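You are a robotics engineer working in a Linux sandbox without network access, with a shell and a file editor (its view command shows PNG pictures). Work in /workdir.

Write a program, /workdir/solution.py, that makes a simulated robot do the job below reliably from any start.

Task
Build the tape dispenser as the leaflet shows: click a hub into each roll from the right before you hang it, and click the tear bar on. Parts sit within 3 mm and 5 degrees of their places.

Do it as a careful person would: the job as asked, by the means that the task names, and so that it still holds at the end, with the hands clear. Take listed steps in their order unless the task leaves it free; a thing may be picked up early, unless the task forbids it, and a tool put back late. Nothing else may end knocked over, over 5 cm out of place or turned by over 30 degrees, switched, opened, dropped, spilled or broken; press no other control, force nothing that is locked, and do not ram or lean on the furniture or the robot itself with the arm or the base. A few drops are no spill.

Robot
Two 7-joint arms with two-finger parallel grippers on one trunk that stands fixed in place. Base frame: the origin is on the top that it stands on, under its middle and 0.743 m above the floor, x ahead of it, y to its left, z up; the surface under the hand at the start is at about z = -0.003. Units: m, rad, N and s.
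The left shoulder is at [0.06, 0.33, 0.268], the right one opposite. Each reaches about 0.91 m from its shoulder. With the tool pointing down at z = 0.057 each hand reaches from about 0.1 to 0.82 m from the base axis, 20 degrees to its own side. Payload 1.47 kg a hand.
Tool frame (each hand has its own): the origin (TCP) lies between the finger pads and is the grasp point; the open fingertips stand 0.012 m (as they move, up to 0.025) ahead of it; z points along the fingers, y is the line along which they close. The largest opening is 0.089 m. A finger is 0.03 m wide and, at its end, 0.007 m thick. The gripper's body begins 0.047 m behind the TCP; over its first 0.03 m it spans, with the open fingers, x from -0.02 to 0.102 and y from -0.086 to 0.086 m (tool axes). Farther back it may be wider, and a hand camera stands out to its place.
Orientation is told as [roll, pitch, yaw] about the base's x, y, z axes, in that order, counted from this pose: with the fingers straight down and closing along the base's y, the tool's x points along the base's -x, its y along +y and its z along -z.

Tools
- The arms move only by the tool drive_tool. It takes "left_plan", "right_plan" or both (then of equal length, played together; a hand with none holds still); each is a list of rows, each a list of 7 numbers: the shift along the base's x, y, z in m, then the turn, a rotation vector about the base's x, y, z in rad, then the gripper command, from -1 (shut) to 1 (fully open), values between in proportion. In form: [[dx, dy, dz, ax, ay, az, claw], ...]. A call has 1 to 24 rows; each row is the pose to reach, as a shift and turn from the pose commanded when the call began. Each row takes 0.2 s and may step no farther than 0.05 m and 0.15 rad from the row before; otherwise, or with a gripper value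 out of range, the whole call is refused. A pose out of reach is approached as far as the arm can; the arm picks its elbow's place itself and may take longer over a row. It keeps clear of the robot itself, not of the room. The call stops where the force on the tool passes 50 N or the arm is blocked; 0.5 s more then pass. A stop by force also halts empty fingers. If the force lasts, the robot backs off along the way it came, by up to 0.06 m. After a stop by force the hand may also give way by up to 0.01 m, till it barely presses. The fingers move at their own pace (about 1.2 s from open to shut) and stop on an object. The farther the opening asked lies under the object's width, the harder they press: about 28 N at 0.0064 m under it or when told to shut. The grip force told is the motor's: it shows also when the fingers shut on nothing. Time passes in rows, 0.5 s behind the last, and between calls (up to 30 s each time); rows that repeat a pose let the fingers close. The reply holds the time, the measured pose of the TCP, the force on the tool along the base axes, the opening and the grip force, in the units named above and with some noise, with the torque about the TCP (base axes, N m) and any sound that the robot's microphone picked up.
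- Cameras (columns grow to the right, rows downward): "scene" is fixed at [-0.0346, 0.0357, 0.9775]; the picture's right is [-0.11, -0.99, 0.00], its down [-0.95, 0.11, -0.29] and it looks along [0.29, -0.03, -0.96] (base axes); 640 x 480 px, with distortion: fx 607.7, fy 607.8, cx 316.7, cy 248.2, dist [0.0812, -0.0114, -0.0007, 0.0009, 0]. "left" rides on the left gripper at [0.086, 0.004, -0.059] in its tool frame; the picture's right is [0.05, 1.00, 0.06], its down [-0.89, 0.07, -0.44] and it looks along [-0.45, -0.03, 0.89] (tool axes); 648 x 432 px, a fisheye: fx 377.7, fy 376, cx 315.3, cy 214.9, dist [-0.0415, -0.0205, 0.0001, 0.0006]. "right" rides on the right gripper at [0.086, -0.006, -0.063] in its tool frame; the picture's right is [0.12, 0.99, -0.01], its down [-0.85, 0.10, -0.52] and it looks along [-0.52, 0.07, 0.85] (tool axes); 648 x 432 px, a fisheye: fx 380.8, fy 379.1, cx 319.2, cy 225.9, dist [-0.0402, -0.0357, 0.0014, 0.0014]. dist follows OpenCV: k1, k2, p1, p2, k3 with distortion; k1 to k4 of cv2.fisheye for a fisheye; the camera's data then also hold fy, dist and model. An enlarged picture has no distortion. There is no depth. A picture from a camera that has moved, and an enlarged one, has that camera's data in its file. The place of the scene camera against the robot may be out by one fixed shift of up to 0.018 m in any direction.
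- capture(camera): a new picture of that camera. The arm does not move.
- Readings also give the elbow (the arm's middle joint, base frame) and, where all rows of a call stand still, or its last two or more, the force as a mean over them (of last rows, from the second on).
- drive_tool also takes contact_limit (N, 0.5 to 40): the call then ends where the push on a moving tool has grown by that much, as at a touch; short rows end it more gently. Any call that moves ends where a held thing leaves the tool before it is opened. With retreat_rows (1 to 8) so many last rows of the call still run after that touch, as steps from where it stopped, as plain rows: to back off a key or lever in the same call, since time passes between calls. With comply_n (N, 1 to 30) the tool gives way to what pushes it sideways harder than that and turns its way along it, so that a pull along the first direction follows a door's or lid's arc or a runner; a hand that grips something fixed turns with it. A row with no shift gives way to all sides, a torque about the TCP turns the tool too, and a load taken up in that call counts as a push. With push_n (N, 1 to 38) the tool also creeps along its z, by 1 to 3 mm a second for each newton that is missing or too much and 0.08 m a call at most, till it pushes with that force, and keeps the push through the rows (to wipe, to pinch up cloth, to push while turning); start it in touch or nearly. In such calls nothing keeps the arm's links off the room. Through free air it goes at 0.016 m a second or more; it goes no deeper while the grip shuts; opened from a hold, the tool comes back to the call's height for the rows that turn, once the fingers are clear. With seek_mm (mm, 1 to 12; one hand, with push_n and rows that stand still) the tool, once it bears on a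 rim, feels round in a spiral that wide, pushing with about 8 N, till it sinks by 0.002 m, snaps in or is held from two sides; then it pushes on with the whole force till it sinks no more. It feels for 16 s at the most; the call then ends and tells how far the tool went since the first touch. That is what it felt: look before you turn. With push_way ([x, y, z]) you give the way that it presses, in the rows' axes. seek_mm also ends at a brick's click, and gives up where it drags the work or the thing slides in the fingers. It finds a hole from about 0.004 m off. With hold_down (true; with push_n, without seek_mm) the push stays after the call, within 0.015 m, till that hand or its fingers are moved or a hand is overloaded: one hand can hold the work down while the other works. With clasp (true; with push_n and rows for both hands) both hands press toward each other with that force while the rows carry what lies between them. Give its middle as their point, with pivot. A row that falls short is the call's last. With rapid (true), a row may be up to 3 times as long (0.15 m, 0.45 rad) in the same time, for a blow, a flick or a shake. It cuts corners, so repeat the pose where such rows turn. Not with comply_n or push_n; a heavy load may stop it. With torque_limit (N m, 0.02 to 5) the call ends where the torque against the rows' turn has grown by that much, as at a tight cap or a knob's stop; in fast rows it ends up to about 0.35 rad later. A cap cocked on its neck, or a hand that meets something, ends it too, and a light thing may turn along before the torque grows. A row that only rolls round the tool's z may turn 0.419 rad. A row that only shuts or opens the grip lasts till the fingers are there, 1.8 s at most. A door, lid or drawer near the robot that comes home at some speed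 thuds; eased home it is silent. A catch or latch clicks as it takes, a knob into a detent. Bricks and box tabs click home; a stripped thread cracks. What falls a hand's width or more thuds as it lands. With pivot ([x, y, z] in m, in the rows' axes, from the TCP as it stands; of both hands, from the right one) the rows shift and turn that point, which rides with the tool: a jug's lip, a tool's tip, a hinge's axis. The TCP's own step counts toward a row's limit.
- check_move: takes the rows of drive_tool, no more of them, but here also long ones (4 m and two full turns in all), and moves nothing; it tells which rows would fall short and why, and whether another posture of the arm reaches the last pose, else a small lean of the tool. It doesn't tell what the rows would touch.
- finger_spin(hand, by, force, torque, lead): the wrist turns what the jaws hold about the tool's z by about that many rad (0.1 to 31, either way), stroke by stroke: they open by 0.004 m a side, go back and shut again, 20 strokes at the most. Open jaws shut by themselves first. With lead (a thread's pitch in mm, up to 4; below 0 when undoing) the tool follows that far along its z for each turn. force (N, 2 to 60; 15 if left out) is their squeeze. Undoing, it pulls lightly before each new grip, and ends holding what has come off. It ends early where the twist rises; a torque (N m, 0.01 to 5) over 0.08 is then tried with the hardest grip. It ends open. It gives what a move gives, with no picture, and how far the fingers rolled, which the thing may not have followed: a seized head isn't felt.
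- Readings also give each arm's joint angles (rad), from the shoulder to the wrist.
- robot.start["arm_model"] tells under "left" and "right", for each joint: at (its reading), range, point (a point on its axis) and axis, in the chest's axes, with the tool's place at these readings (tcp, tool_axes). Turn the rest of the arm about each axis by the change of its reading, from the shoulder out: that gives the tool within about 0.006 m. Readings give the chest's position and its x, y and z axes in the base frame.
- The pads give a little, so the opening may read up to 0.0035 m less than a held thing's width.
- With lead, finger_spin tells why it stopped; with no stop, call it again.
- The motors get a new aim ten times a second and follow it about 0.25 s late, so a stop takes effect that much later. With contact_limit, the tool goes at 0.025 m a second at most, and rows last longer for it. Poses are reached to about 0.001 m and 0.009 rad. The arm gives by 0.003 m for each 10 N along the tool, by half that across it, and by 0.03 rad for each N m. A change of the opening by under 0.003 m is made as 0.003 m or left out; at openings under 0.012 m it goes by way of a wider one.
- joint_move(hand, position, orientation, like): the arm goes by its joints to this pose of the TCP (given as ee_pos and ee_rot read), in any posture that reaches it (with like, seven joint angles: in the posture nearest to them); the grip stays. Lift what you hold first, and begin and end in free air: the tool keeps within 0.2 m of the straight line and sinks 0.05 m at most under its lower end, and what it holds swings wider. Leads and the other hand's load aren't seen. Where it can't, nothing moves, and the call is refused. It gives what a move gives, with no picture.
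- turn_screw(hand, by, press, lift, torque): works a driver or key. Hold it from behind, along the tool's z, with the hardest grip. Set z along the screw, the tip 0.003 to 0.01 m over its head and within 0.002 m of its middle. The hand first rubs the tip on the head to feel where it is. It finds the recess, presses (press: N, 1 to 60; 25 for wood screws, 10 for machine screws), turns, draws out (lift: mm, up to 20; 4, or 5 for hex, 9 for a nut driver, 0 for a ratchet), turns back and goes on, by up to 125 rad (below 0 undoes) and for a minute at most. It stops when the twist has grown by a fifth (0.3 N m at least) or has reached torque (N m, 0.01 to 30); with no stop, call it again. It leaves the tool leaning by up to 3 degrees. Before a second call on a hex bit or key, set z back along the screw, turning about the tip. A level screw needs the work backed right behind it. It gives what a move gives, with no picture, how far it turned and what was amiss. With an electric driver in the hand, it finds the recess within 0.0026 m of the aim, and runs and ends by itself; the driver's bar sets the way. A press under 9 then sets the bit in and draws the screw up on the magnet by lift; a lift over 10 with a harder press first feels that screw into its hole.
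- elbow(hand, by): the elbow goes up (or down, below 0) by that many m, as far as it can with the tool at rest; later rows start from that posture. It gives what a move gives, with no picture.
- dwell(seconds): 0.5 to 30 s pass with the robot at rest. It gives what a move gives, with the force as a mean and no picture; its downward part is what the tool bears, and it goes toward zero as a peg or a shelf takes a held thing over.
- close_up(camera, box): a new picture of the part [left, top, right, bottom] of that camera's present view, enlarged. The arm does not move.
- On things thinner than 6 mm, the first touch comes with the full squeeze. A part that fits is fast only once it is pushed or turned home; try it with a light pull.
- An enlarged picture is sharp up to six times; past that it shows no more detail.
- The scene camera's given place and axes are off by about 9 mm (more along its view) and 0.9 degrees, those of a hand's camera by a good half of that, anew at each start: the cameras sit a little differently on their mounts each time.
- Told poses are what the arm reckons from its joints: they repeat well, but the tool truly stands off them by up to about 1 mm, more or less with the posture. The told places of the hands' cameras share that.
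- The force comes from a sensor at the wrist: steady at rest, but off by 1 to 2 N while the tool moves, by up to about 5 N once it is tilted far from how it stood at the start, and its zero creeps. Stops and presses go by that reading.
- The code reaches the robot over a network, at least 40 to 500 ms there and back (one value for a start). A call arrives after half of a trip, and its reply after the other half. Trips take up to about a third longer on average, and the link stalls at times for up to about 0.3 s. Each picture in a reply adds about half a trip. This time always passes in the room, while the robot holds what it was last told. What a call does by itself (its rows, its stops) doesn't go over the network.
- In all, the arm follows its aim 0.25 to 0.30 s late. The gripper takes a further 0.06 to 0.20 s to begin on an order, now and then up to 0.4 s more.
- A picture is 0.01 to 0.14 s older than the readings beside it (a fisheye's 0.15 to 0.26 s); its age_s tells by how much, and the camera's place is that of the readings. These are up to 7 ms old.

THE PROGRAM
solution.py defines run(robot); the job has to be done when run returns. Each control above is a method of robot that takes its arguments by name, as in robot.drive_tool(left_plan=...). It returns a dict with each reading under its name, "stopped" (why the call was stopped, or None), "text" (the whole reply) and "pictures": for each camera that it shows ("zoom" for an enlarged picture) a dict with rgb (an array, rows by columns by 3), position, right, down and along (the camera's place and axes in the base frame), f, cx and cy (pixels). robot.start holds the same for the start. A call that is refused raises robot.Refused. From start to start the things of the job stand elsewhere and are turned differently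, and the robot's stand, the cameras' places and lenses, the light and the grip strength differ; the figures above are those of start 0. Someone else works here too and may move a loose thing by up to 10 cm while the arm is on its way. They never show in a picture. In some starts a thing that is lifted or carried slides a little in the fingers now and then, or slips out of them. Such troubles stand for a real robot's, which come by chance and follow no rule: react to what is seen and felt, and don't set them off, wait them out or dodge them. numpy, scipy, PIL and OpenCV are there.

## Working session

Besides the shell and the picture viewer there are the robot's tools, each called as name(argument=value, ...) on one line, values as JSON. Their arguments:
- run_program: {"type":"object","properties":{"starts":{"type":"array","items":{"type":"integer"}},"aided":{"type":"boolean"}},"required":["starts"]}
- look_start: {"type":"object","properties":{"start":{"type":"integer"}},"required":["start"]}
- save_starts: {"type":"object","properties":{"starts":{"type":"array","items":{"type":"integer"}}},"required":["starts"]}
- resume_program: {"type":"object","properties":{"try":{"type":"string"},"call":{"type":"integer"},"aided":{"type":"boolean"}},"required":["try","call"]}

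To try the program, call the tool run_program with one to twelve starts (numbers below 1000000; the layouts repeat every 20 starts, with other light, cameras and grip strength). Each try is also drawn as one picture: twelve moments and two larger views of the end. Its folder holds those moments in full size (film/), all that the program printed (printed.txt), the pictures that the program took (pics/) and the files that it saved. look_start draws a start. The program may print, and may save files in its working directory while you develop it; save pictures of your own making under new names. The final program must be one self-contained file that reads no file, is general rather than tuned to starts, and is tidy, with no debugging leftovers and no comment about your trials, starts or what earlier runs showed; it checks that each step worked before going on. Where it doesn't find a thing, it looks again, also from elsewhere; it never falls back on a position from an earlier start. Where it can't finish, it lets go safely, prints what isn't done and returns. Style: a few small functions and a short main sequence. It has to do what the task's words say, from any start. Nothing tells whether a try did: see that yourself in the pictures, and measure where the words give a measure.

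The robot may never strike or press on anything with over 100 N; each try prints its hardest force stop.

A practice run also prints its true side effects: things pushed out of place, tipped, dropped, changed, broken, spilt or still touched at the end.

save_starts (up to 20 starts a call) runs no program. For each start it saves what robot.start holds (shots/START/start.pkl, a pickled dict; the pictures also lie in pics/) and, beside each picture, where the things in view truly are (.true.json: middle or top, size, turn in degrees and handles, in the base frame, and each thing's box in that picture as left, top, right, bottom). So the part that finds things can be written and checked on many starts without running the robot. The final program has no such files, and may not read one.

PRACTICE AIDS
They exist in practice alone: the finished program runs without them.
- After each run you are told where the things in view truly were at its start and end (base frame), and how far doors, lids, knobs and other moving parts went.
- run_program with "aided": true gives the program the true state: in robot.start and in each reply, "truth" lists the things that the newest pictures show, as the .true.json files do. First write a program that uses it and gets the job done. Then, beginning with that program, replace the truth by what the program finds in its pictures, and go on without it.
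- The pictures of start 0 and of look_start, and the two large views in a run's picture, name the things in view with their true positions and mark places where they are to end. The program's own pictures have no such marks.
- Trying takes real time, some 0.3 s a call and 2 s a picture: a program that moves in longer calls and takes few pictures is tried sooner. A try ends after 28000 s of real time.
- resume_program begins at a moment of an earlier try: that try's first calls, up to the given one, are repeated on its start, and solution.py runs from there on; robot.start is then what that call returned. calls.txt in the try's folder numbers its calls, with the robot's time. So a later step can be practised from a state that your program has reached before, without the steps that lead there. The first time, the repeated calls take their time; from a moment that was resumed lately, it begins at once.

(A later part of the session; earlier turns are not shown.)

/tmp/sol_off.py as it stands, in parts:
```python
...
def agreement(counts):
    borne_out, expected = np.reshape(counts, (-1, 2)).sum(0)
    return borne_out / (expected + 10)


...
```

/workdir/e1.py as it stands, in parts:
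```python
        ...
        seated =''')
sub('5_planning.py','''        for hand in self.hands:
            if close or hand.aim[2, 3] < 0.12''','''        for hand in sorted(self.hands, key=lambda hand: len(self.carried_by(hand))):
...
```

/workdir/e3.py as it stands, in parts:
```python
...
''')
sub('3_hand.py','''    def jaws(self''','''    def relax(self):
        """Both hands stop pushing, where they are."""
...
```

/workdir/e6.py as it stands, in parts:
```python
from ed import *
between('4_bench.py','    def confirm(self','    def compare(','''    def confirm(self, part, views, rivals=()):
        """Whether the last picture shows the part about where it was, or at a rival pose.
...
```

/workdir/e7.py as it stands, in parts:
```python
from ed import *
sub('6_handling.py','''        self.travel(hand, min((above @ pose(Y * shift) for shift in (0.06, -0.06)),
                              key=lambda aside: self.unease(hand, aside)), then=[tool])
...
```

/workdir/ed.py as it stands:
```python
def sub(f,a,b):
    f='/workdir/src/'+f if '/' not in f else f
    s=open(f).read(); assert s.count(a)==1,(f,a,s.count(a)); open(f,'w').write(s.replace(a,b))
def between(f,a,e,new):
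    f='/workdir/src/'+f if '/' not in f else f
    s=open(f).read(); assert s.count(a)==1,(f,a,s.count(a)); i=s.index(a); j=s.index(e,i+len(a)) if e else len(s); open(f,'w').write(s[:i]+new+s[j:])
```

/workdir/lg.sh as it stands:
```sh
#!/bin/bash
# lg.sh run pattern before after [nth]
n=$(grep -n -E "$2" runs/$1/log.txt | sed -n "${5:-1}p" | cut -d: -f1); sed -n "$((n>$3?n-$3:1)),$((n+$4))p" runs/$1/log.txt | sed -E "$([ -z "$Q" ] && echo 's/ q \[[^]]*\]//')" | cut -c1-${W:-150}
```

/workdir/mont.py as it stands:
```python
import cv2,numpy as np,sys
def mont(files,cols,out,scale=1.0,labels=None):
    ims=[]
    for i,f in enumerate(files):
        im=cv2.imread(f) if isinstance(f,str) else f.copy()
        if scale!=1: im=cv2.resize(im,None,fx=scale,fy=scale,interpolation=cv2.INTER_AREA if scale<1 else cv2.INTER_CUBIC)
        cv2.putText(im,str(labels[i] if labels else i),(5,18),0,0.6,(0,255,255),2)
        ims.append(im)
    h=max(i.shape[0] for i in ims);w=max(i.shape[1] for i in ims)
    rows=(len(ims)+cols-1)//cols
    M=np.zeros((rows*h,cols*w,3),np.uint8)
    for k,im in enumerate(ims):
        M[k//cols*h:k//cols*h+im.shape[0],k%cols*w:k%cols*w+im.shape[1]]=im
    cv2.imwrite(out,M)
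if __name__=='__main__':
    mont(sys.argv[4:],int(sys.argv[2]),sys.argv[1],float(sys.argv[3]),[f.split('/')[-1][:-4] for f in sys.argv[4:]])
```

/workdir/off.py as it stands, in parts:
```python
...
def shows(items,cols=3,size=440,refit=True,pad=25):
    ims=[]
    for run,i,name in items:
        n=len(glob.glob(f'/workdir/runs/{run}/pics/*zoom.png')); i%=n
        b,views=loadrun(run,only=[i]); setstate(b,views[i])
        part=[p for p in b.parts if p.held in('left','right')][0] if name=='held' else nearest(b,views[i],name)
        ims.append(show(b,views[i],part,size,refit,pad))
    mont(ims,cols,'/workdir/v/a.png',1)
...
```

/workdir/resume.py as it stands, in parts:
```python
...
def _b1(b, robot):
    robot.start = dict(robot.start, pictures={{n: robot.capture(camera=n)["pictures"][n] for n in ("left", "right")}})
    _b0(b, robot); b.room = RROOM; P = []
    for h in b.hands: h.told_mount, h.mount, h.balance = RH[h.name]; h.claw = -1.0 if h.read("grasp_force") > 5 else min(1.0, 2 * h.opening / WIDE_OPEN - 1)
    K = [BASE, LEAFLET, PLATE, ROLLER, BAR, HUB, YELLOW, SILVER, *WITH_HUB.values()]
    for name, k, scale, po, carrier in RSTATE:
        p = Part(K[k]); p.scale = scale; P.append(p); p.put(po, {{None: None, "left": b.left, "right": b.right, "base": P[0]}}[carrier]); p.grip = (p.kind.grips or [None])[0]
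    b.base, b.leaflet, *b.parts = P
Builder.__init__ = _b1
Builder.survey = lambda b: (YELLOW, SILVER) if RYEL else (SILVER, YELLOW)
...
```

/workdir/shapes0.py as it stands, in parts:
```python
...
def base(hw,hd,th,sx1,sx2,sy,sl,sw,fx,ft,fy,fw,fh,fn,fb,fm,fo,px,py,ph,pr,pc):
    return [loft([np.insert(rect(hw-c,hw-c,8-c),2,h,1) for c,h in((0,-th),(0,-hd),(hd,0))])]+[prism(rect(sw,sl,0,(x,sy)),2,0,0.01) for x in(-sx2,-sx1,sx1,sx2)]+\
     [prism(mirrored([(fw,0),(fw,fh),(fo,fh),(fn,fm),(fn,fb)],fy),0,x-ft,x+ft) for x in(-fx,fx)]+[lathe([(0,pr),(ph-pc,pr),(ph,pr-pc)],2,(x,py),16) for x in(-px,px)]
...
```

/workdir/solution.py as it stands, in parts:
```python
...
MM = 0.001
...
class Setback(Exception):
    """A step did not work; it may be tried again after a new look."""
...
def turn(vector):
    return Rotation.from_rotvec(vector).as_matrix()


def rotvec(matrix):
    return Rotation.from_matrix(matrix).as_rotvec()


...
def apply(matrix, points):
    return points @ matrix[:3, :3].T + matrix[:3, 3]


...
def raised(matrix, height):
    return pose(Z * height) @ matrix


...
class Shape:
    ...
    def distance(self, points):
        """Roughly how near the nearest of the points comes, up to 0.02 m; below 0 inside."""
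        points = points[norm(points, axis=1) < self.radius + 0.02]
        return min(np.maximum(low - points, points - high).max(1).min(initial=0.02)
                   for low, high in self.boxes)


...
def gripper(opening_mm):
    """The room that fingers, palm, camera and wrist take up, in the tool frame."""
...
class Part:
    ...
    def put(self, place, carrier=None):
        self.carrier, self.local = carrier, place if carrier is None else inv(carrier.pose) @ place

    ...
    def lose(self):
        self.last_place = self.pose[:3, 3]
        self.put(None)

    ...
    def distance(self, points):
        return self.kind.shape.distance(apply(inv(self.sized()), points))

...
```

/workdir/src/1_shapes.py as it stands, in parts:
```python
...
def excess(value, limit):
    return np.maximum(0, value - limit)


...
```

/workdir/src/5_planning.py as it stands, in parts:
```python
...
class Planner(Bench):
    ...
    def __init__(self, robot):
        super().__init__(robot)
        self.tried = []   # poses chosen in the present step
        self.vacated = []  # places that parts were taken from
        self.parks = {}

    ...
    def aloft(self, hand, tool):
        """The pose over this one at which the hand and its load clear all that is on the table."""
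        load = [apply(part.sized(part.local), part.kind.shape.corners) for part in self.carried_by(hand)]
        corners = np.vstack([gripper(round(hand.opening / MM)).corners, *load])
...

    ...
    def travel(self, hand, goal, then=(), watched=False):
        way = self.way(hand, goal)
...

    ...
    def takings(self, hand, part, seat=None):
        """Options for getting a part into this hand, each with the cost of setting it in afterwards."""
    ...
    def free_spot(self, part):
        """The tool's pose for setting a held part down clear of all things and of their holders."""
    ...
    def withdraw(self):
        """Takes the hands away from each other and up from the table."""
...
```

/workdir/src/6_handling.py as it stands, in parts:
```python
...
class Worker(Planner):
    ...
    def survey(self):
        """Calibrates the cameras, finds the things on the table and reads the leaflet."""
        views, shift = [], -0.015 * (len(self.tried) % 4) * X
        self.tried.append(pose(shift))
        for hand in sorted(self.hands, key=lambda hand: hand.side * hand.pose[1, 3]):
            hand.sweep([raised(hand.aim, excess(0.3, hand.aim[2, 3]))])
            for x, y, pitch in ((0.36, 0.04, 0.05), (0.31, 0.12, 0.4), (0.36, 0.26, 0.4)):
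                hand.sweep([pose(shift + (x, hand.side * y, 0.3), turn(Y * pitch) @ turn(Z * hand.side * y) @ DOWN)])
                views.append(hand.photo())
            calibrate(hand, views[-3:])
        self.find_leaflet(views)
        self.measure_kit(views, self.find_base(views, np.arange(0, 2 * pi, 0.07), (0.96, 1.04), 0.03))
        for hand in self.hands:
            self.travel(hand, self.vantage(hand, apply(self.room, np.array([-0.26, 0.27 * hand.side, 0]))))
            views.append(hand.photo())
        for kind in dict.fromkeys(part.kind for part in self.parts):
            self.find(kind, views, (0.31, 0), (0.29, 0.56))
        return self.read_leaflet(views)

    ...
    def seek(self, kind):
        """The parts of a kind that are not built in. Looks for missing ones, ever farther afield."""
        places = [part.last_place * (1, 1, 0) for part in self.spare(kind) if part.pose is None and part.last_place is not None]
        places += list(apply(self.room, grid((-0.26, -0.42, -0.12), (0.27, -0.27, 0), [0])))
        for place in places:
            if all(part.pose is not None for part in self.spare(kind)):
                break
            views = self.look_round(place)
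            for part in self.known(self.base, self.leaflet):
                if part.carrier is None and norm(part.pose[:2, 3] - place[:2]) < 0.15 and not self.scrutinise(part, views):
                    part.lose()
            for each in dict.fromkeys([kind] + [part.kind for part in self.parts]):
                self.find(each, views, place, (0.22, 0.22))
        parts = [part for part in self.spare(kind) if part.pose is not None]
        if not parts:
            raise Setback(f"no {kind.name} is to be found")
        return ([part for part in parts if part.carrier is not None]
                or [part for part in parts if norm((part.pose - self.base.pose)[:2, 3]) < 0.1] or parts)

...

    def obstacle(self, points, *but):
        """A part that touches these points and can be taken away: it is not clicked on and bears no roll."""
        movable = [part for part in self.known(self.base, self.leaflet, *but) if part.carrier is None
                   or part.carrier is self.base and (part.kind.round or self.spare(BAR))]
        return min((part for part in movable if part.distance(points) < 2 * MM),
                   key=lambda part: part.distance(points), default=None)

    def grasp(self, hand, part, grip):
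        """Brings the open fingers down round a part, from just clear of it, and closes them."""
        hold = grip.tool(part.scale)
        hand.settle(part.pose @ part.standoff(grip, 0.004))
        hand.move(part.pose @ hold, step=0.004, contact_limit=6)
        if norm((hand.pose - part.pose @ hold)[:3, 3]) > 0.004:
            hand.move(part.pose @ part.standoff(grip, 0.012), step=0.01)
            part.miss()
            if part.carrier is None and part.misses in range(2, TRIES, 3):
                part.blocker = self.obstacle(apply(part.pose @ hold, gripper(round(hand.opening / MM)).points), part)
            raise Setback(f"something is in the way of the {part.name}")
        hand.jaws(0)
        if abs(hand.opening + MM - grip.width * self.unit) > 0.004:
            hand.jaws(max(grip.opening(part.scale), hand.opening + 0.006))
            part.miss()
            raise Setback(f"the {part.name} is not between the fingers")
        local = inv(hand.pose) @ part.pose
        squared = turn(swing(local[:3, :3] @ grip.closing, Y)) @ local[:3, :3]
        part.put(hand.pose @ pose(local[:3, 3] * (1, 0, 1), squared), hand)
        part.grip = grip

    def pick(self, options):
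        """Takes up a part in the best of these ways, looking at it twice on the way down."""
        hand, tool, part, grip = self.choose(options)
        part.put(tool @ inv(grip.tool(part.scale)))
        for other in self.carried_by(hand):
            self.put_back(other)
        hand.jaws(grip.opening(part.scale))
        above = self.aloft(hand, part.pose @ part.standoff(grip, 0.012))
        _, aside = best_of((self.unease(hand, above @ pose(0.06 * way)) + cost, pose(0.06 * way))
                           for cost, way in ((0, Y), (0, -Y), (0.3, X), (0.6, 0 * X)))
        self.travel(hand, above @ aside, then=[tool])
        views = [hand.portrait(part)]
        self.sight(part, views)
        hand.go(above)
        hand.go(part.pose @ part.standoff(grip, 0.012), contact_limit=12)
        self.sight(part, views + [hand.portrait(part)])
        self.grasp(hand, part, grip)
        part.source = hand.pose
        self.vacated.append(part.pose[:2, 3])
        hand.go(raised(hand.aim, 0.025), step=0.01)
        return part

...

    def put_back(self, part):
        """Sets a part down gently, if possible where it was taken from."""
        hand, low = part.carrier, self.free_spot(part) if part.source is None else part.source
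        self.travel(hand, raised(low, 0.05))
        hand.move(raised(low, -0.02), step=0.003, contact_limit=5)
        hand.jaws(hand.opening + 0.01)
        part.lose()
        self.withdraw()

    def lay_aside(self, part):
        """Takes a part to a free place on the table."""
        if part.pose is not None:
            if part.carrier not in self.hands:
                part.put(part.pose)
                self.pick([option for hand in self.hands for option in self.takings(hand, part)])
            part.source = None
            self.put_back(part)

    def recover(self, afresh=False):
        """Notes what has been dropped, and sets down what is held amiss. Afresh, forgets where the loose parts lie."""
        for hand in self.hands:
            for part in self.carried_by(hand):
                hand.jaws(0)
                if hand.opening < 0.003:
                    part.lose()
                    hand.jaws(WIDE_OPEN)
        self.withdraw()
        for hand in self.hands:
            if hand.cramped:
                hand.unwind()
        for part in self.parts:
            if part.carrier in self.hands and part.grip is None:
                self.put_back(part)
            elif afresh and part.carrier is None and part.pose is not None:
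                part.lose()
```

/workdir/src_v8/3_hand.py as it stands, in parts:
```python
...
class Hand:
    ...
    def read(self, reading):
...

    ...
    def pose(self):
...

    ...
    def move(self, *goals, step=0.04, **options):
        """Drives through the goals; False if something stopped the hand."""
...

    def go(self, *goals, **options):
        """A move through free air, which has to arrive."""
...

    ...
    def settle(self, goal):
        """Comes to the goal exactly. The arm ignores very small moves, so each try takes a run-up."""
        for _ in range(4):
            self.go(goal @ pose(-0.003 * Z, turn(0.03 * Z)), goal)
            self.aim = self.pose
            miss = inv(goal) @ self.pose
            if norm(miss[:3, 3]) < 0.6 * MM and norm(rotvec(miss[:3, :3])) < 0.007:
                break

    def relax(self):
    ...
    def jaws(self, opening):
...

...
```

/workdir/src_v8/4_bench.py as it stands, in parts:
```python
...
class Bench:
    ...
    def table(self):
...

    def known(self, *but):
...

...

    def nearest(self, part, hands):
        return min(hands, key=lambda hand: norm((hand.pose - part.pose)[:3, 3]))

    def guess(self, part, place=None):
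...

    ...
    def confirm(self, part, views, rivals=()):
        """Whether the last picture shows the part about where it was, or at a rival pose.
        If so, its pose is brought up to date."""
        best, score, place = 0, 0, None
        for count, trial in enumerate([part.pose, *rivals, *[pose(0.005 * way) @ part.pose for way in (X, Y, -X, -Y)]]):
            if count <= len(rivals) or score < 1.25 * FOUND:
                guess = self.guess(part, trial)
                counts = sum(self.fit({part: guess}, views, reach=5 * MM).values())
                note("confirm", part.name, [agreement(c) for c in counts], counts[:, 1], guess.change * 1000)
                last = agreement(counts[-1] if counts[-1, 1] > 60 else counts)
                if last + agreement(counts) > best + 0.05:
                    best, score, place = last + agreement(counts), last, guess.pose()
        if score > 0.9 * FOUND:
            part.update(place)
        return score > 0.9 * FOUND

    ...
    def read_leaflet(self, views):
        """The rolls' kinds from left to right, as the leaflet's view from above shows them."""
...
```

View /workdir/runs/043_start206/film.png

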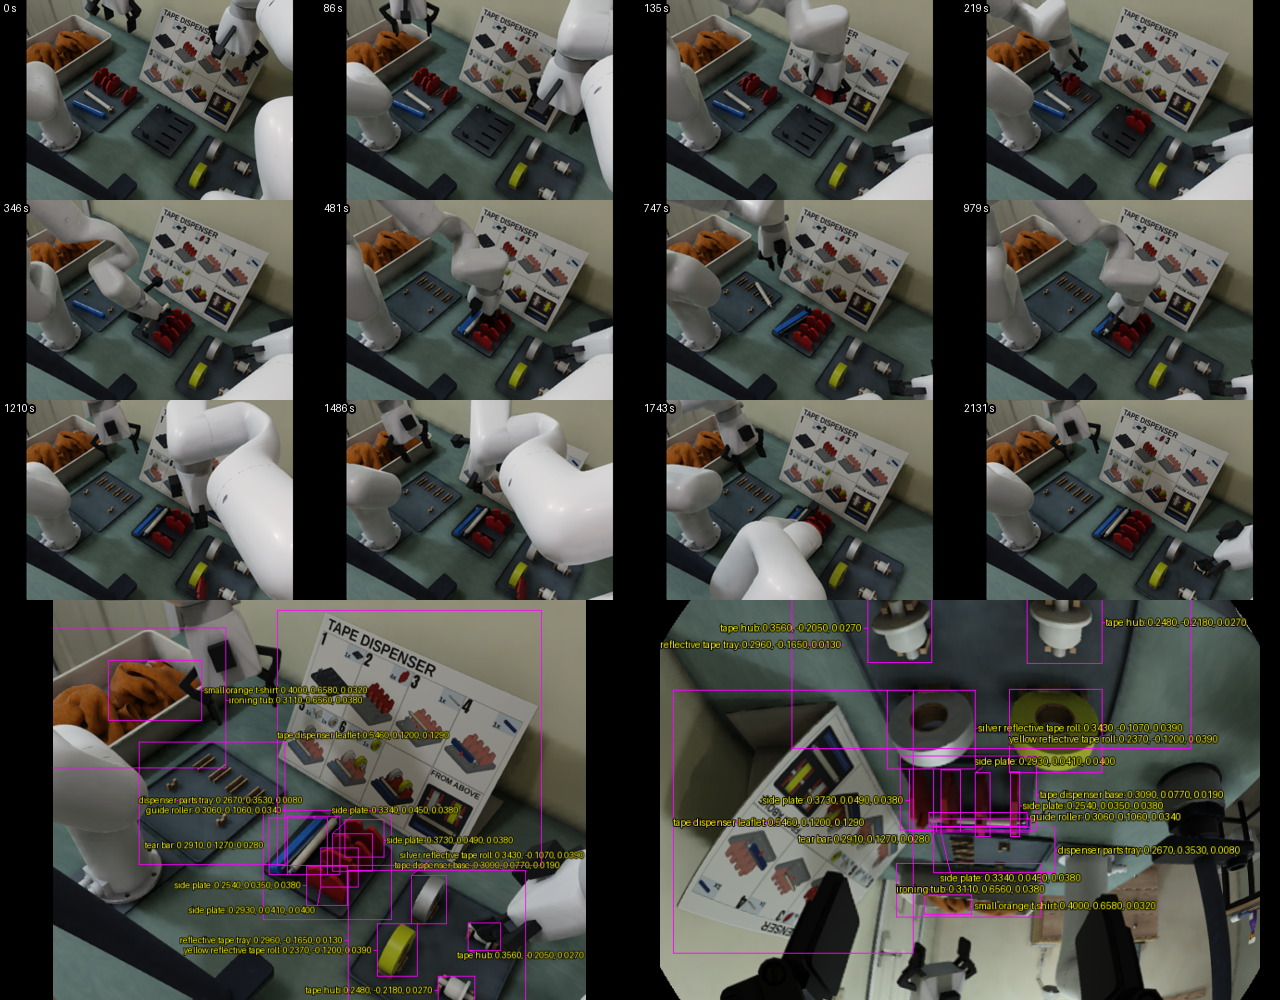

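```bash
cd /workdir; W=130 ./lg.sh 043_start206 "STEP freeing the tear" 0 18 | grep -v view; echo; W=130 ./lg.sh 043_start206 "limit at 64" 14 3 | grep -v view; grep -n -E "STEP|PRINT|found|SHORT|SOUGHT|INSPECT" runs/043_start206/log.txt | tail -n +76 | grep -v STEP | cut -c1-100
```

```text
STEP freeing the tear bar
chose 3.45 left [0.269 0.128 0.043] [0.011 -0.259 0] -3.05
  #59 l 510.9 [330.5 300.1 158.6] [0 0.005 1.21] F [0.1, -0.4, 0.1] w 36.4 
  #60 l 514.3 [288.4 149.5 162.1] [-0.107 0.133 2.52] F [0.3, -0.3, 0.1] w 36.4 
  #61 l 516.7 [266.1 68.4 161.8] [0.009 0.26 -3.05] F [0.1, -0.1, 0.0] w 36.4 
  #62 elbow left [-0.027 0.379 0.549]
confirm tear bar [0.884] [243] [-0.356 -1.7 2.98 -49 -47.4 -15.8]
  #64 l 519.3 [260.7 127.7 161.6] [0.009 0.26 -3.05] F [0.1, -0.3, 0.0] w 36.4 
  #65 l 523.6 [258.3 129 73.4] [0.065 0.302 -3.05] F [0.0, -0.4, 0.1] w 36.4 {'contact_limit': 12}
confirm tear bar [0.903 0.911] [242 248] [-0.049 1.48 -2.18 38.9 46.6 14.2]
  #67 l 525 [262.3 128.3 66.1] [0.025 0.255 -3.05] F [-0.1, -0.4, 0.2] w 36.4 
  #68 l 527 [268 127.9 43.6] [0.017 0.262 -3.06] F [0.1, -0.3, 0.2] w 36.4 {'contact_limit': 6}
  #69 l 528.6 [267.9 128 43.7] [0.017 0.262 -3.06] F [-0.5, -0.2, 0.6] w 27.2 
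  #70 l 530 [268.5 128.3 68.7] [0.017 0.26 -3.06] F [0.1, -0.5, -0.6] w 27.2 
KEYS {'stopped in row 4 (left hand)': 'the held thing left the tool; the commanded pose is now the measured one'}
  #71 l 532.6 [270.6 134.8 163.3] [-0.004 0.255 -3.13] F [-0.1, 0.0, 0.2] w 0  stopped in row 4 (left hand): the held thing left t
PRINT Setback: the left hand did not arrive: stopped in row 4 (left hand): the held thing left the tool; the commanded pose is now

confirm base [0.682 0.595] [671 572] [-0.009 0.054 -0.539 0.312 0.413 -1.58]
confirm base [0.259 0.641] [707 557] [-4.94 -0.002 0.102 -0.099 0.771 0.7]
confirm base [0.687 0.592] [671 573] [-0.007 -4.94 -0.534 0.312 0.396 -1.6]
confirm base [0.683 0.591] [671 572] [4.99 0.045 -0.55 0.287 0.409 -1.67]
confirm base [0.688 0.597] [671 572] [0.004 5.02 -0.553 0.256 0.396 -1.83]
fits side plate [0.622]
fits side plate [0.622 0.299 0.363 0.237 0.304 0.642]
hold side plate 0.622 0.642 [-1.28 1.27 1.22] [-0.03 0.005 -0.024] [14.5 -0.422 10.7]
compare [[0.702 0.505] [382 224] [-0 -0 0 -0.3 0.5 -0.2]] [[0.663 0.609] [160 211] [-0.3 -0.4 1.6 -72.8 -11.9 -0.9]]
off [-0.189 -1.1 1.28] [-0.024 -0 -0.021]
  #658 r 1651.7 [311.6 47.4 59.2] [0.251 0.71 0.236] F [-2.9, -9.9, 22.6] w 70  stops so far: 3, the hardest at 50 N
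  #659 r 1652.9 [311.4 47.2 59] [0.255 0.709 0.242] F [-6.9, -14.7, 43.5] w 70  stops so far: 3, the hardest at 50 N
KEYS {'stopped in row 2 (right hand)': 'the force on the tool passed its limit at 64 N (the readings are from after the stop); the
  #660 r 1653.8 [311.4 47.1 57.7] [0.252 0.712 0.238] F [0.9, -4.0, 2.1] w 70  stops so far: 4, the hardest at 64 N stopped in row
PRINT Setback: the right hand did not arrive: stopped in row 2 (right hand): the force on the tool passed its limit at 64 N (the r
  #661 r 1655 [311.5 47.5 58.7] [0.249 0.709 0.237] F [0.9, -1.4, 0.7] w 70  stops so far: 4, the hardest at 64 N
1163:PRINT Setback: the side plate is not where it was.
1202:found side plate [0.198 -0.147 0.025] [0.99 -0.112 -0.083]
1248:PRINT Setback: the side plate is not where it was.
1433:found guide roller [0.451 -0.028 0.04] [0.011 -0.034 0.999]
1549:found guide roller [0.307 0.111 0.034] [-0.001 0.003 1]
1550:PRINT Setback: no side plate is to be found.
1577:found side plate [0.204 -0.155 0.042] [-0.332 -0.026 0.943]
1587:PRINT Setback: the side plate is not where it was.
1652:found yellow roll [0.237 -0.12 0.042] [0.005 0.001 1]
1661:found silver roll [0.343 -0.107 0.042] [-0.004 -0.047 0.999]
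1670:found hub [0.248 -0.218 0.029] [0.004 0.004 1]
1679:found hub [0.356 -0.205 0.029] [0.004 -0.003 1]
1700:found tear bar [0.298 0.135 0.03] [-0.247 -0.481 0.841]
1902:found side plate [0.205 -0.153 0.046] [-0.353 -0.029 0.935]
2013:PRINT Setback: the right hand did not arrive: stopped in row 2 (right hand): the force on the t
2051:SHORT side plate [-1.04 -0.047 15.6]
2053:SOUGHT side plate [-2.17 -0.455 14.2] {}
2056:SOUGHT side plate [-6.79 7.56 14] {'seek_mm': 3.5}
2058:PRINT Setback: the side plate does not go into its place.
2101:SHORT side plate [-1.45 -0.917 14.5]
2103:SOUGHT side plate [-2.08 -1.28 13.6] {}
2105:SOUGHT side plate [-7.83 8.37 13.6] {'seek_mm': 3.5}
2107:PRINT Setback: the side plate does not go into its place.
2163:SHORT side plate [-1.28 0.251 14.4]
2165:SOUGHT side plate [-1.31 -0.12 13.4] {}
2167:SOUGHT side plate [-3.89 3.13 13] {'seek_mm': 3.5}
2169:PRINT Setback: the side plate does not go into its place.
2178:PRINT Setback: the right hand did not arrive: out of reach.
2388:found side plate [0.203 -0.157 0.041] [-0.386 0.131 0.913]
2470:SHORT side plate [0.383 -0.049 15.4]
2472:SOUGHT side plate [-0.478 -1.51 15.3] {}
2474:SOUGHT side plate [-0.336 -0.001 6.29] {'seek_mm': 3.5}
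2487:INSPECT side plate 0.187 0.57 [0.78 1.4 5.89] 2.82
2488:PRINT Setback: the side plate does not sit in its place.
2514:PRINT Setback: the side plate is not where it was.
2547:found side plate [0.289 0.039 0.039] [-0.028 -0.04 0.999]
2560:found tear bar [0.291 0.13 0.027] [-0.007 0.977 -0.214]
2573:found guide roller [0.306 0.106 0.034] [0.012 -0.015 1]
2648:SHORT side plate [-0.683 0.331 10.1]
2650:SOUGHT side plate [-1.61 1.77 10.2] {}
2652:SOUGHT side plate [-0.693 -2.82 3.9] {'seek_mm': 3.5}
2665:INSPECT side plate 0.364 0.599 [0.23 1.51 4.84] 2.58
2666:PRINT Setback: the side plate does not sit in its place.
2667:PRINT Not done: side plate, moving the guide roller aside, freeing the tear bar, guide roller, 
```

```bash
cd /workdir; python3 - <<'E'
from ed import *
sub('3_hand.py','''        """Comes to the goal exactly. The arm ignores very small moves, so each try takes a run-up."""
        for _ in range(4):
            self.go(goal @ pose(-0.003 * Z, turn(0.03 * Z)), goal)
            self.aim = self.pose
            miss = inv(goal) @ self.pose
            if norm(miss[:3, 3]) < 0.6 * MM and norm(rotvec(miss[:3, :3])) < 0.007:
                break
''','''        """Comes to the goal exactly, or to a touch. The arm ignores very small moves, so each try takes a run-up."""
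        for _ in range(4):
            free = self.move(goal @ pose(-0.003 * Z, turn(0.03 * Z)), goal, contact_limit=8)
            self.aim = self.pose
            miss = inv(goal) @ self.pose
            if not free or norm(miss[:3, 3]) < 0.6 * MM and norm(rotvec(miss[:3, :3])) < 0.007:
                break
''')
between('6_handling.py','''    def obstacle(self, points, *but):''','''    def grasp(self''','''    def obstacle(self, part, fingers):
        """Another part that touches these points round a part, and that can be taken away."""
        movable = [other for other in self.known(self.base, self.leaflet, part) if other.carrier is None
                   or other.carrier is self.base and (other.kind.round or other.kind is part.kind)]
        return min((other for other in movable if other.distance(fingers) < 2 * MM),
                   key=lambda other: other.distance(fingers), default=None)

''')
sub('6_handling.py','''self.obstacle(apply(part.pose @ hold, gripper(round(hand.opening / MM)).points), part)''','''self.obstacle(part, apply(part.pose @ hold, gripper(round(hand.opening / MM)).points))''')
between('6_handling.py','''    def put_back(self, part):''','''    def recover(self''','''    def put_back(self, part):
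        """Sets a part down gently, if possible where it was taken from."""
        hand, low = part.carrier, self.free_spot(part) if part.source is None else part.source
        self.travel(hand, self.aloft(hand, low), then=[low])
        hand.move(raised(low, 0.05), step=0.005, contact_limit=5) and hand.move(raised(low, -0.02), step=0.003, contact_limit=5)
        self.vacated.append(low[:2, 3])
        if hand.pose[2, 3] > low[2, 3] + 0.05 and hand.opening > 0.003:
            part.source = None
            raise Setback(f"there is no room to set the {part.name} down")
        hand.jaws(hand.opening + 0.01)
        part.lose()
        self.withdraw()

    def lay_aside(self, part):
        """Takes a part to a free place on the table."""
        if part.pose is None and part not in self.seek(part.kind):
            return
        if part.carrier not in self.hands:
            part.put(part.pose)
            self.pick([option for hand in self.hands for option in self.takings(hand, part)])
        part.source = None
        self.put_back(part)

''')
sub('6_handling.py','''        hand.move(raised(low, 0.05), step=0.005, contact_limit=5) and hand.move(raised(low, -0.02), step=0.003, contact_limit=5)
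''','''        hand.move(raised(low, -0.02), step=0.004, contact_limit=5)
''')
sub('6_handling.py','''        return self.read_leaflet(views)''','''        self.vacated = [part.pose[:2, 3] for part in self.known(self.leaflet)]
        return self.read_leaflet(views)''')
sub('6_handling.py','''        part.source = hand.pose
''','''        part.source = None if self.on_base(part) else hand.pose
''')
sub('6_handling.py','''        return ([part for part in parts if part.carrier is not None]
                or [part for part in parts if norm((part.pose - self.base.pose)[:2, 3]) < 0.1] or parts)''','''        return [part for part in parts if part.carrier is not None] or list(filter(self.on_base, parts)) or parts''')
sub('4_bench.py','''    def nearest(self, part, hands):''','''    def on_base(self, part):
        return norm((part.pose - self.base.pose)[:2, 3]) < 0.1

    def nearest(self, part, hands):''')
import re
for f in ('5_planning.py','6_handling.py'):
    s=open('src/'+f).read().replace('self.vacated','self.crowded').replace('self.crowded = []  # places that parts were taken from','self.crowded = []   # places where parts have been'); open('src/'+f,'w').write(s)
sub('/workdir/resume.py','''    b.base, b.leaflet, *b.parts = P
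''','''    b.base, b.leaflet, *b.parts = P; b.crowded = [np.array(c) for c in {[s[3][:2,3].tolist() for s in [w for w in V if w['room'] is not None and sum(s[3] is not None for s in w['state'])>=12][0]['state'][2:]]}]
''')
E
python3 resume.py 041_start206 207 5 --next; python3 -m py_compile solution.py && echo ok
```

```text
ok
```

resume_program(try="041_start206", call=207)

```text
start 206: the program ran to its end; ended at 1348 s after 483 calls; force stops 0; side effects: none; picture: runs/044_start206/film.png
truly, at the start (base frame, m): tape dispenser base middle [0.313, 0.081, 0.019], turned -175.0 degrees; side plate middle [0.327, 0.424, 0.037], turned -88.0 degrees; side plate middle [0.328, 0.377, 0.037], turned 91.0 degrees; side plate middle [0.324, 0.35, 0.037], turned 96.0 degrees; side plate middle [0.331, 0.265, 0.037], turned 93.0 degrees; guide roller middle [0.243, 0.353, 0.017], turned 1.0 degrees; silver reflective tape roll middle [0.343, -0.107, 0.039], turned 7.0 degrees; yellow reflective tape roll middle [0.235, -0.12, 0.039], turned 7.0 degrees; tear bar middle [0.192, 0.347, 0.015], turned 103.0 degrees; tape hub middle [0.356, -0.204, 0.027], turned -173.0 degrees; tape hub middle [0.248, -0.218, 0.027], turned -173.0 degrees; tape dispenser leaflet middle [0.546, 0.12, 0.129], turned -88.0 degrees; dispenser parts tray middle [0.267, 0.353, 0.008], turned -89.0 degrees; reflective tape tray middle [0.296, -0.165, 0.013], turned -83.0 degrees
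truly, at the end (base frame, m): tape dispenser base middle [0.313, 0.081, 0.019], turned -175.0 degrees; side plate middle [0.376, 0.051, 0.038], turned -175.0 degrees; side plate middle [0.296, 0.043, 0.038], turned -175.0 degrees; side plate middle [0.256, 0.04, 0.038], turned -175.0 degrees; side plate middle [0.336, 0.047, 0.038], turned 5.0 degrees; guide roller middle [0.31, 0.11, 0.034], turned -85.0 degrees; silver reflective tape roll middle [0.359, 0.049, 0.06], turned 97.0 degrees; yellow reflective tape roll middle [0.279, 0.042, 0.06], turned 95.0 degrees; tear bar middle [0.307, 0.149, 0.027], turned 5.0 degrees; tape hub middle [0.357, 0.048, 0.06], turned -84.0 degrees; tape hub middle [0.277, 0.041, 0.06], turned -85.0 degrees; dispenser parts tray middle [0.267, 0.353, 0.008], turned -89.0 degrees; reflective tape tray middle [0.296, -0.165, 0.013], turned -83.0 degrees; tape dispenser leaflet middle [0.546, 0.12, 0.129], turned -88.0 degrees; ironing tub middle [0.311, 0.656, 0.038], turned -88.0 degrees; small orange t-shirt middle [0.227, 0.665, 0.032], its own corners (two of the hem, then the upper outer ends) [[0.145, 0.647, 0.003], [0.212, 0.667, 0.002], [0.276, 0.562, 0.002], [0.167, 0.736, 0.002]], the middle of its top edge [0.304, 0.641, 0.006], 20% lying open
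Setback: the left hand did not arrive: stopped in row 4 (left hand): the force on the tool changed by as much as was asked; the commanded pose now lies on the row's line, as far along as the tool got.
Setback: the left hand did not arrive: stopped in row 4 (left hand): the force on the tool changed by as much as was asked; the commanded pose now lies on the row's line, as far along as the tool got.
Setback: something is in the way of the tear bar.
Setback: something is in the way of the tear bar.
Setback: something is in the way of the guide roller.
Setback: something is in the way of the guide roller.
Setback: something is in the way of the guide roller.
Setback: something is in the way of the guide roller.
The tape dispenser is built.
real 1227 cpu 132
```

```bash
cd /workdir; W=120 ./lg.sh 044_start206 "PRINT" 12 0 | grep -v -E "KEYS";echo; W=120 ./lg.sh 044_start206 "way of the guide" 18 0 | grep -v -E "KEYS"; grep -E "STEP|found|PRINT|chose" runs/044_start206/log.txt | sed -n 14,42p | cut -c1-80
```

```text
chose 17.3 left [0.263 0.128 0.044] [0.006 -0.257 0] -3.06
  #10 l 426.9 [290 219.8 299.3] [-0.237 0.035 3.04] F [-0.2, -0.1, 0.1] w 36.4 
  #11 l 429.3 [259.8 67.1 162.6] [0.016 0.258 -3.06] F [0.0, -0.2, 0.0] w 36.4 
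  #12 elbow left [-0.037 0.378 0.545]
  view 3 left
confirm tear bar [0.614] [167] [-0.138 -0.368 0.201 -14.9 -6.97 -1.25]
confirm tear bar [0.564] [258] [1.75 -6.3 18.5 -208.4 -22.7 -2.55]
confirm tear bar [0.312] [245] [0.26 -2.22 -5.74 -611.4 -53.3 -4.87]
confirm tear bar [0.731] [132] [0.448 4.3 -10.6 244.4 13.7 1.19]
  #14 l 431.9 [254.7 127 161.7] [0.017 0.258 -3.06] F [0.0, -0.1, 0.0] w 36.4 
  #15 l 436.9 [253.2 112.9 68.1] [-0.22 0.265 -3.12] F [-1.5, -1.0, 2.0] w 36.7 {'contact_limit': 12} stopped in row 4 (
PRINT Setback: the left hand did not arrive: stopped in row 4 (left hand): the force on the tool changed by as much as w

  #49 l 499.4 [234.7 131.3 162.6] [0.045 0.267 -3.05] F [0.0, -0.3, 0.0] w 24.4 
  #50 l 501.7 [332.9 64.5 174.9] [0.176 -0.241 -3.1] F [0.2, -0.3, 0.1] w 24.4 
  view 9 left
confirm guide roller [0.814] [168] [0.083 1.39 -3.91 -18.5 22.7 12.8]
  #52 l 503 [327.4 123.2 165.2] [0.178 -0.241 -3.1] F [0.3, -0.5, 0.2] w 24.4 
  #53 l 507 [328.7 124.8 86.4] [0.179 -0.264 -3.1] F [0.1, -0.4, 0.1] w 24.4 {'contact_limit': 12}
  view 10 left
confirm guide roller [0.309 0.234] [181 175] [3.88 0.563 9.63 5.73 -157.1 -80.6]
confirm guide roller [0.266 0.457] [185 174] [8.91 1.43 8.49 16.4 46.6 -25]
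confirm guide roller [0.692 0.466] [178 171] [-0.722 -2.31 0.263 28.7 -18.8 -6.29]
confirm guide roller [0.692 0.676] [173 171] [5.5 0.217 4.97 -0.397 -44 12.3]
confirm guide roller [0.777 0.722] [174 166] [0.807 3.36 2.56 -14 -30.2 -9.55]
  #55 l 508.4 [325.9 121.4 81.7] [0.173 -0.234 -3.1] F [0.0, -0.6, 0.1] w 24.4 {'contact_limit': 8}
  #56 l 509.7 [326.2 121.3 81.9] [0.178 -0.241 -3.1] F [0.2, -0.5, 0.0] w 24.4 {'contact_limit': 8}
  #57 l 510.9 [326 120.3 82.2] [0.183 -0.236 -3.1] F [0.1, -0.6, 0.0] w 24.4 {'contact_limit': 8}
  #58 l 513.1 [320.6 116.2 60.7] [0.181 -0.236 -3.1] F [0.0, -0.6, 0.1] w 24.4 {'contact_limit': 6} stopped in row 8 (le
  #59 l 514.7 [328.5 122.6 89.2] [0.183 -0.236 -3.1] F [0.2, -0.4, 0.2] w 24.4 
PRINT Setback: something is in the way of the guide roller.
chose 16.4 left [0.263 0.128 0.043] [0.028 -0.258 0] -3.06
PRINT Setback: something is in the way of the tear bar.
STEP moving the guide roller aside
chose 1.1 left [0.317 0.114 0.049] [-0.19 0.231 0] -3.08
PRINT Setback: something is in the way of the guide roller.
STEP moving the guide roller aside
chose 1.11 right [0.318 0.114 0.048] [-0.191 0.226 0] 0.063
chose 2.43 left [0.24 0.43 0.219] [-0.544 -0.127 0] -1.52
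PRINT Setback: something is in the way of the guide roller.
STEP moving the guide roller aside
chose 1.07 left [0.305 0.114 0.049] [-0.147 -0.275 0] 0.109
chose 2.32 right [0.29 -0.22 0.219] [0.548 -0.004 0] 0.939
PRINT Setback: something is in the way of the guide roller.
STEP moving the guide roller aside
chose 1.08 left [0.304 0.113 0.049] [-0.15 -0.258 0] -3.04
PRINT Setback: something is in the way of the guide roller.
STEP moving the guide roller aside
chose 2.01 left [0.29 0.15 0.299] [-0.07 -0.164 0] -3.11
chose 2.04 left [0.39 0.08 0.299] [0.061 0.031 -0] 3.12
found guide roller [0.315 0.112 0.036] [0.02 0.002 1]
found tear bar [0.313 0.13 0.027] [0.015 0.996 0.092]
found silver roll [0.345 -0.106 0.042] [-0.005 -0.002 1]
chose 9.38 left [0.315 0.109 0.055] [0.176 -0.004 0] 0.092
chose 2.21 right [0.34 -0.22 0.219] [0.553 0.097 -0] 0.971
STEP freeing the tear bar
chose 3.52 right [0.278 0.129 0.044] [-0.091 -0.022 0] -3.06
chose 2.34 left [0.39 0.36 0.219] [-0.502 0.109 0] -2.25
STEP guide roller
chose 2.08 right [0.24 -0.08 0.299] [-0.068 0.169 0] 1.64
```

```bash
cd /workdir; W=110 ./lg.sh 044_start206 "found" 14 0 | grep -v "#"; rm -f v/a.png; python3 - <<'E'
from off import *
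R='044_start206'
shows([(R,2,'bar'),(R,3,'bar'),(R,6,'bar'),(R,8,'bar'),(R,9,'roller'),(R,10,'roller')],3,400,refit=False)
E
```

```text
  view 0 left
chose 2.11 left [0.29 0.22 0.299] [0.237 -0.058 0] 3.04
  view 1 left
fits tear bar [0.679 0.573 0.934 0.727 0.461 0.545 0.425 0.442]
  view 2 left
confirm tear bar [0.913 0.777 0.871] [249 259 259] [0.578 0.131 0.731 41.1 7.39 -3.1]
confirm tear bar [0.615 0.685 0.668] [254 252 251] [1.81 -0.643 -1.51 -120.2 -14.1 0.967]
confirm tear bar [0.716 0.577 0.616] [326 333 333] [-1.28 -2.09 0.892 252.7 34.8 5.49]
confirm tear bar [0.913 0.777 0.877] [249 259 259] [2.04 -0.925 0.327 -14.9 -7.37 11.8]
confirm tear bar [0.731 0.573 0.619] [247 255 255] [-3.64 -0.626 -0.248 -15.2 -10.1 12.3]
confirm tear bar [0.598 0.73 0.658] [254 252 251] [0.808 -1.23 -0.564 -54.4 2.99 -4.45]
found tear bar [0.31 0.131 0.024] [0.006 1 0.015]
```

View /workdir/v/a.png

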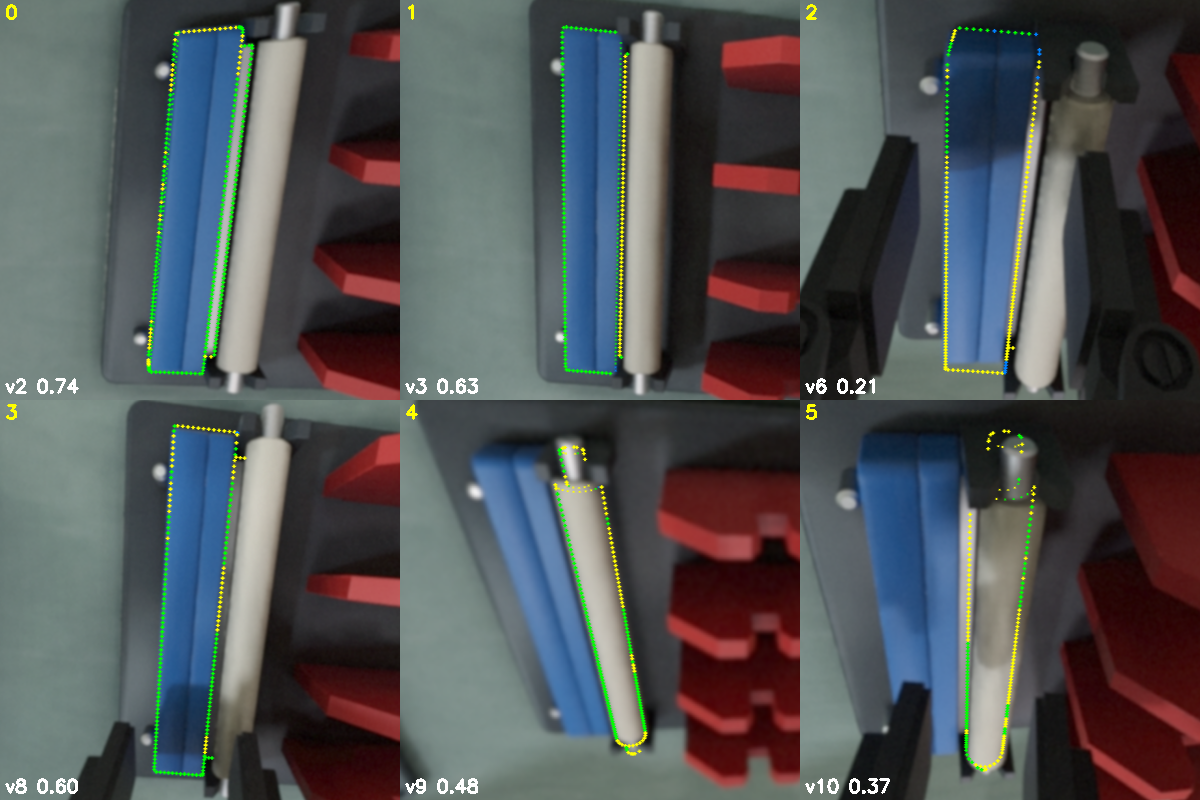

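```bash
cd /workdir; python3 - <<'E'
from ed import *
sub('4_bench.py','''                if last + agreement(counts) > best + 0.05:
                    best, score, place = last + agreement(counts), last, guess.pose()
''','''                merit = last + agreement(counts) - 0.04 * excess(abs(guess.change[2]) / MM, 4)
                if merit > best + 0.05:
                    best, score, place = merit, last, guess.pose()
''')
E
./build.sh; rm -rf src_v8; cp -r src src_v8
```

```text
(no output)
```

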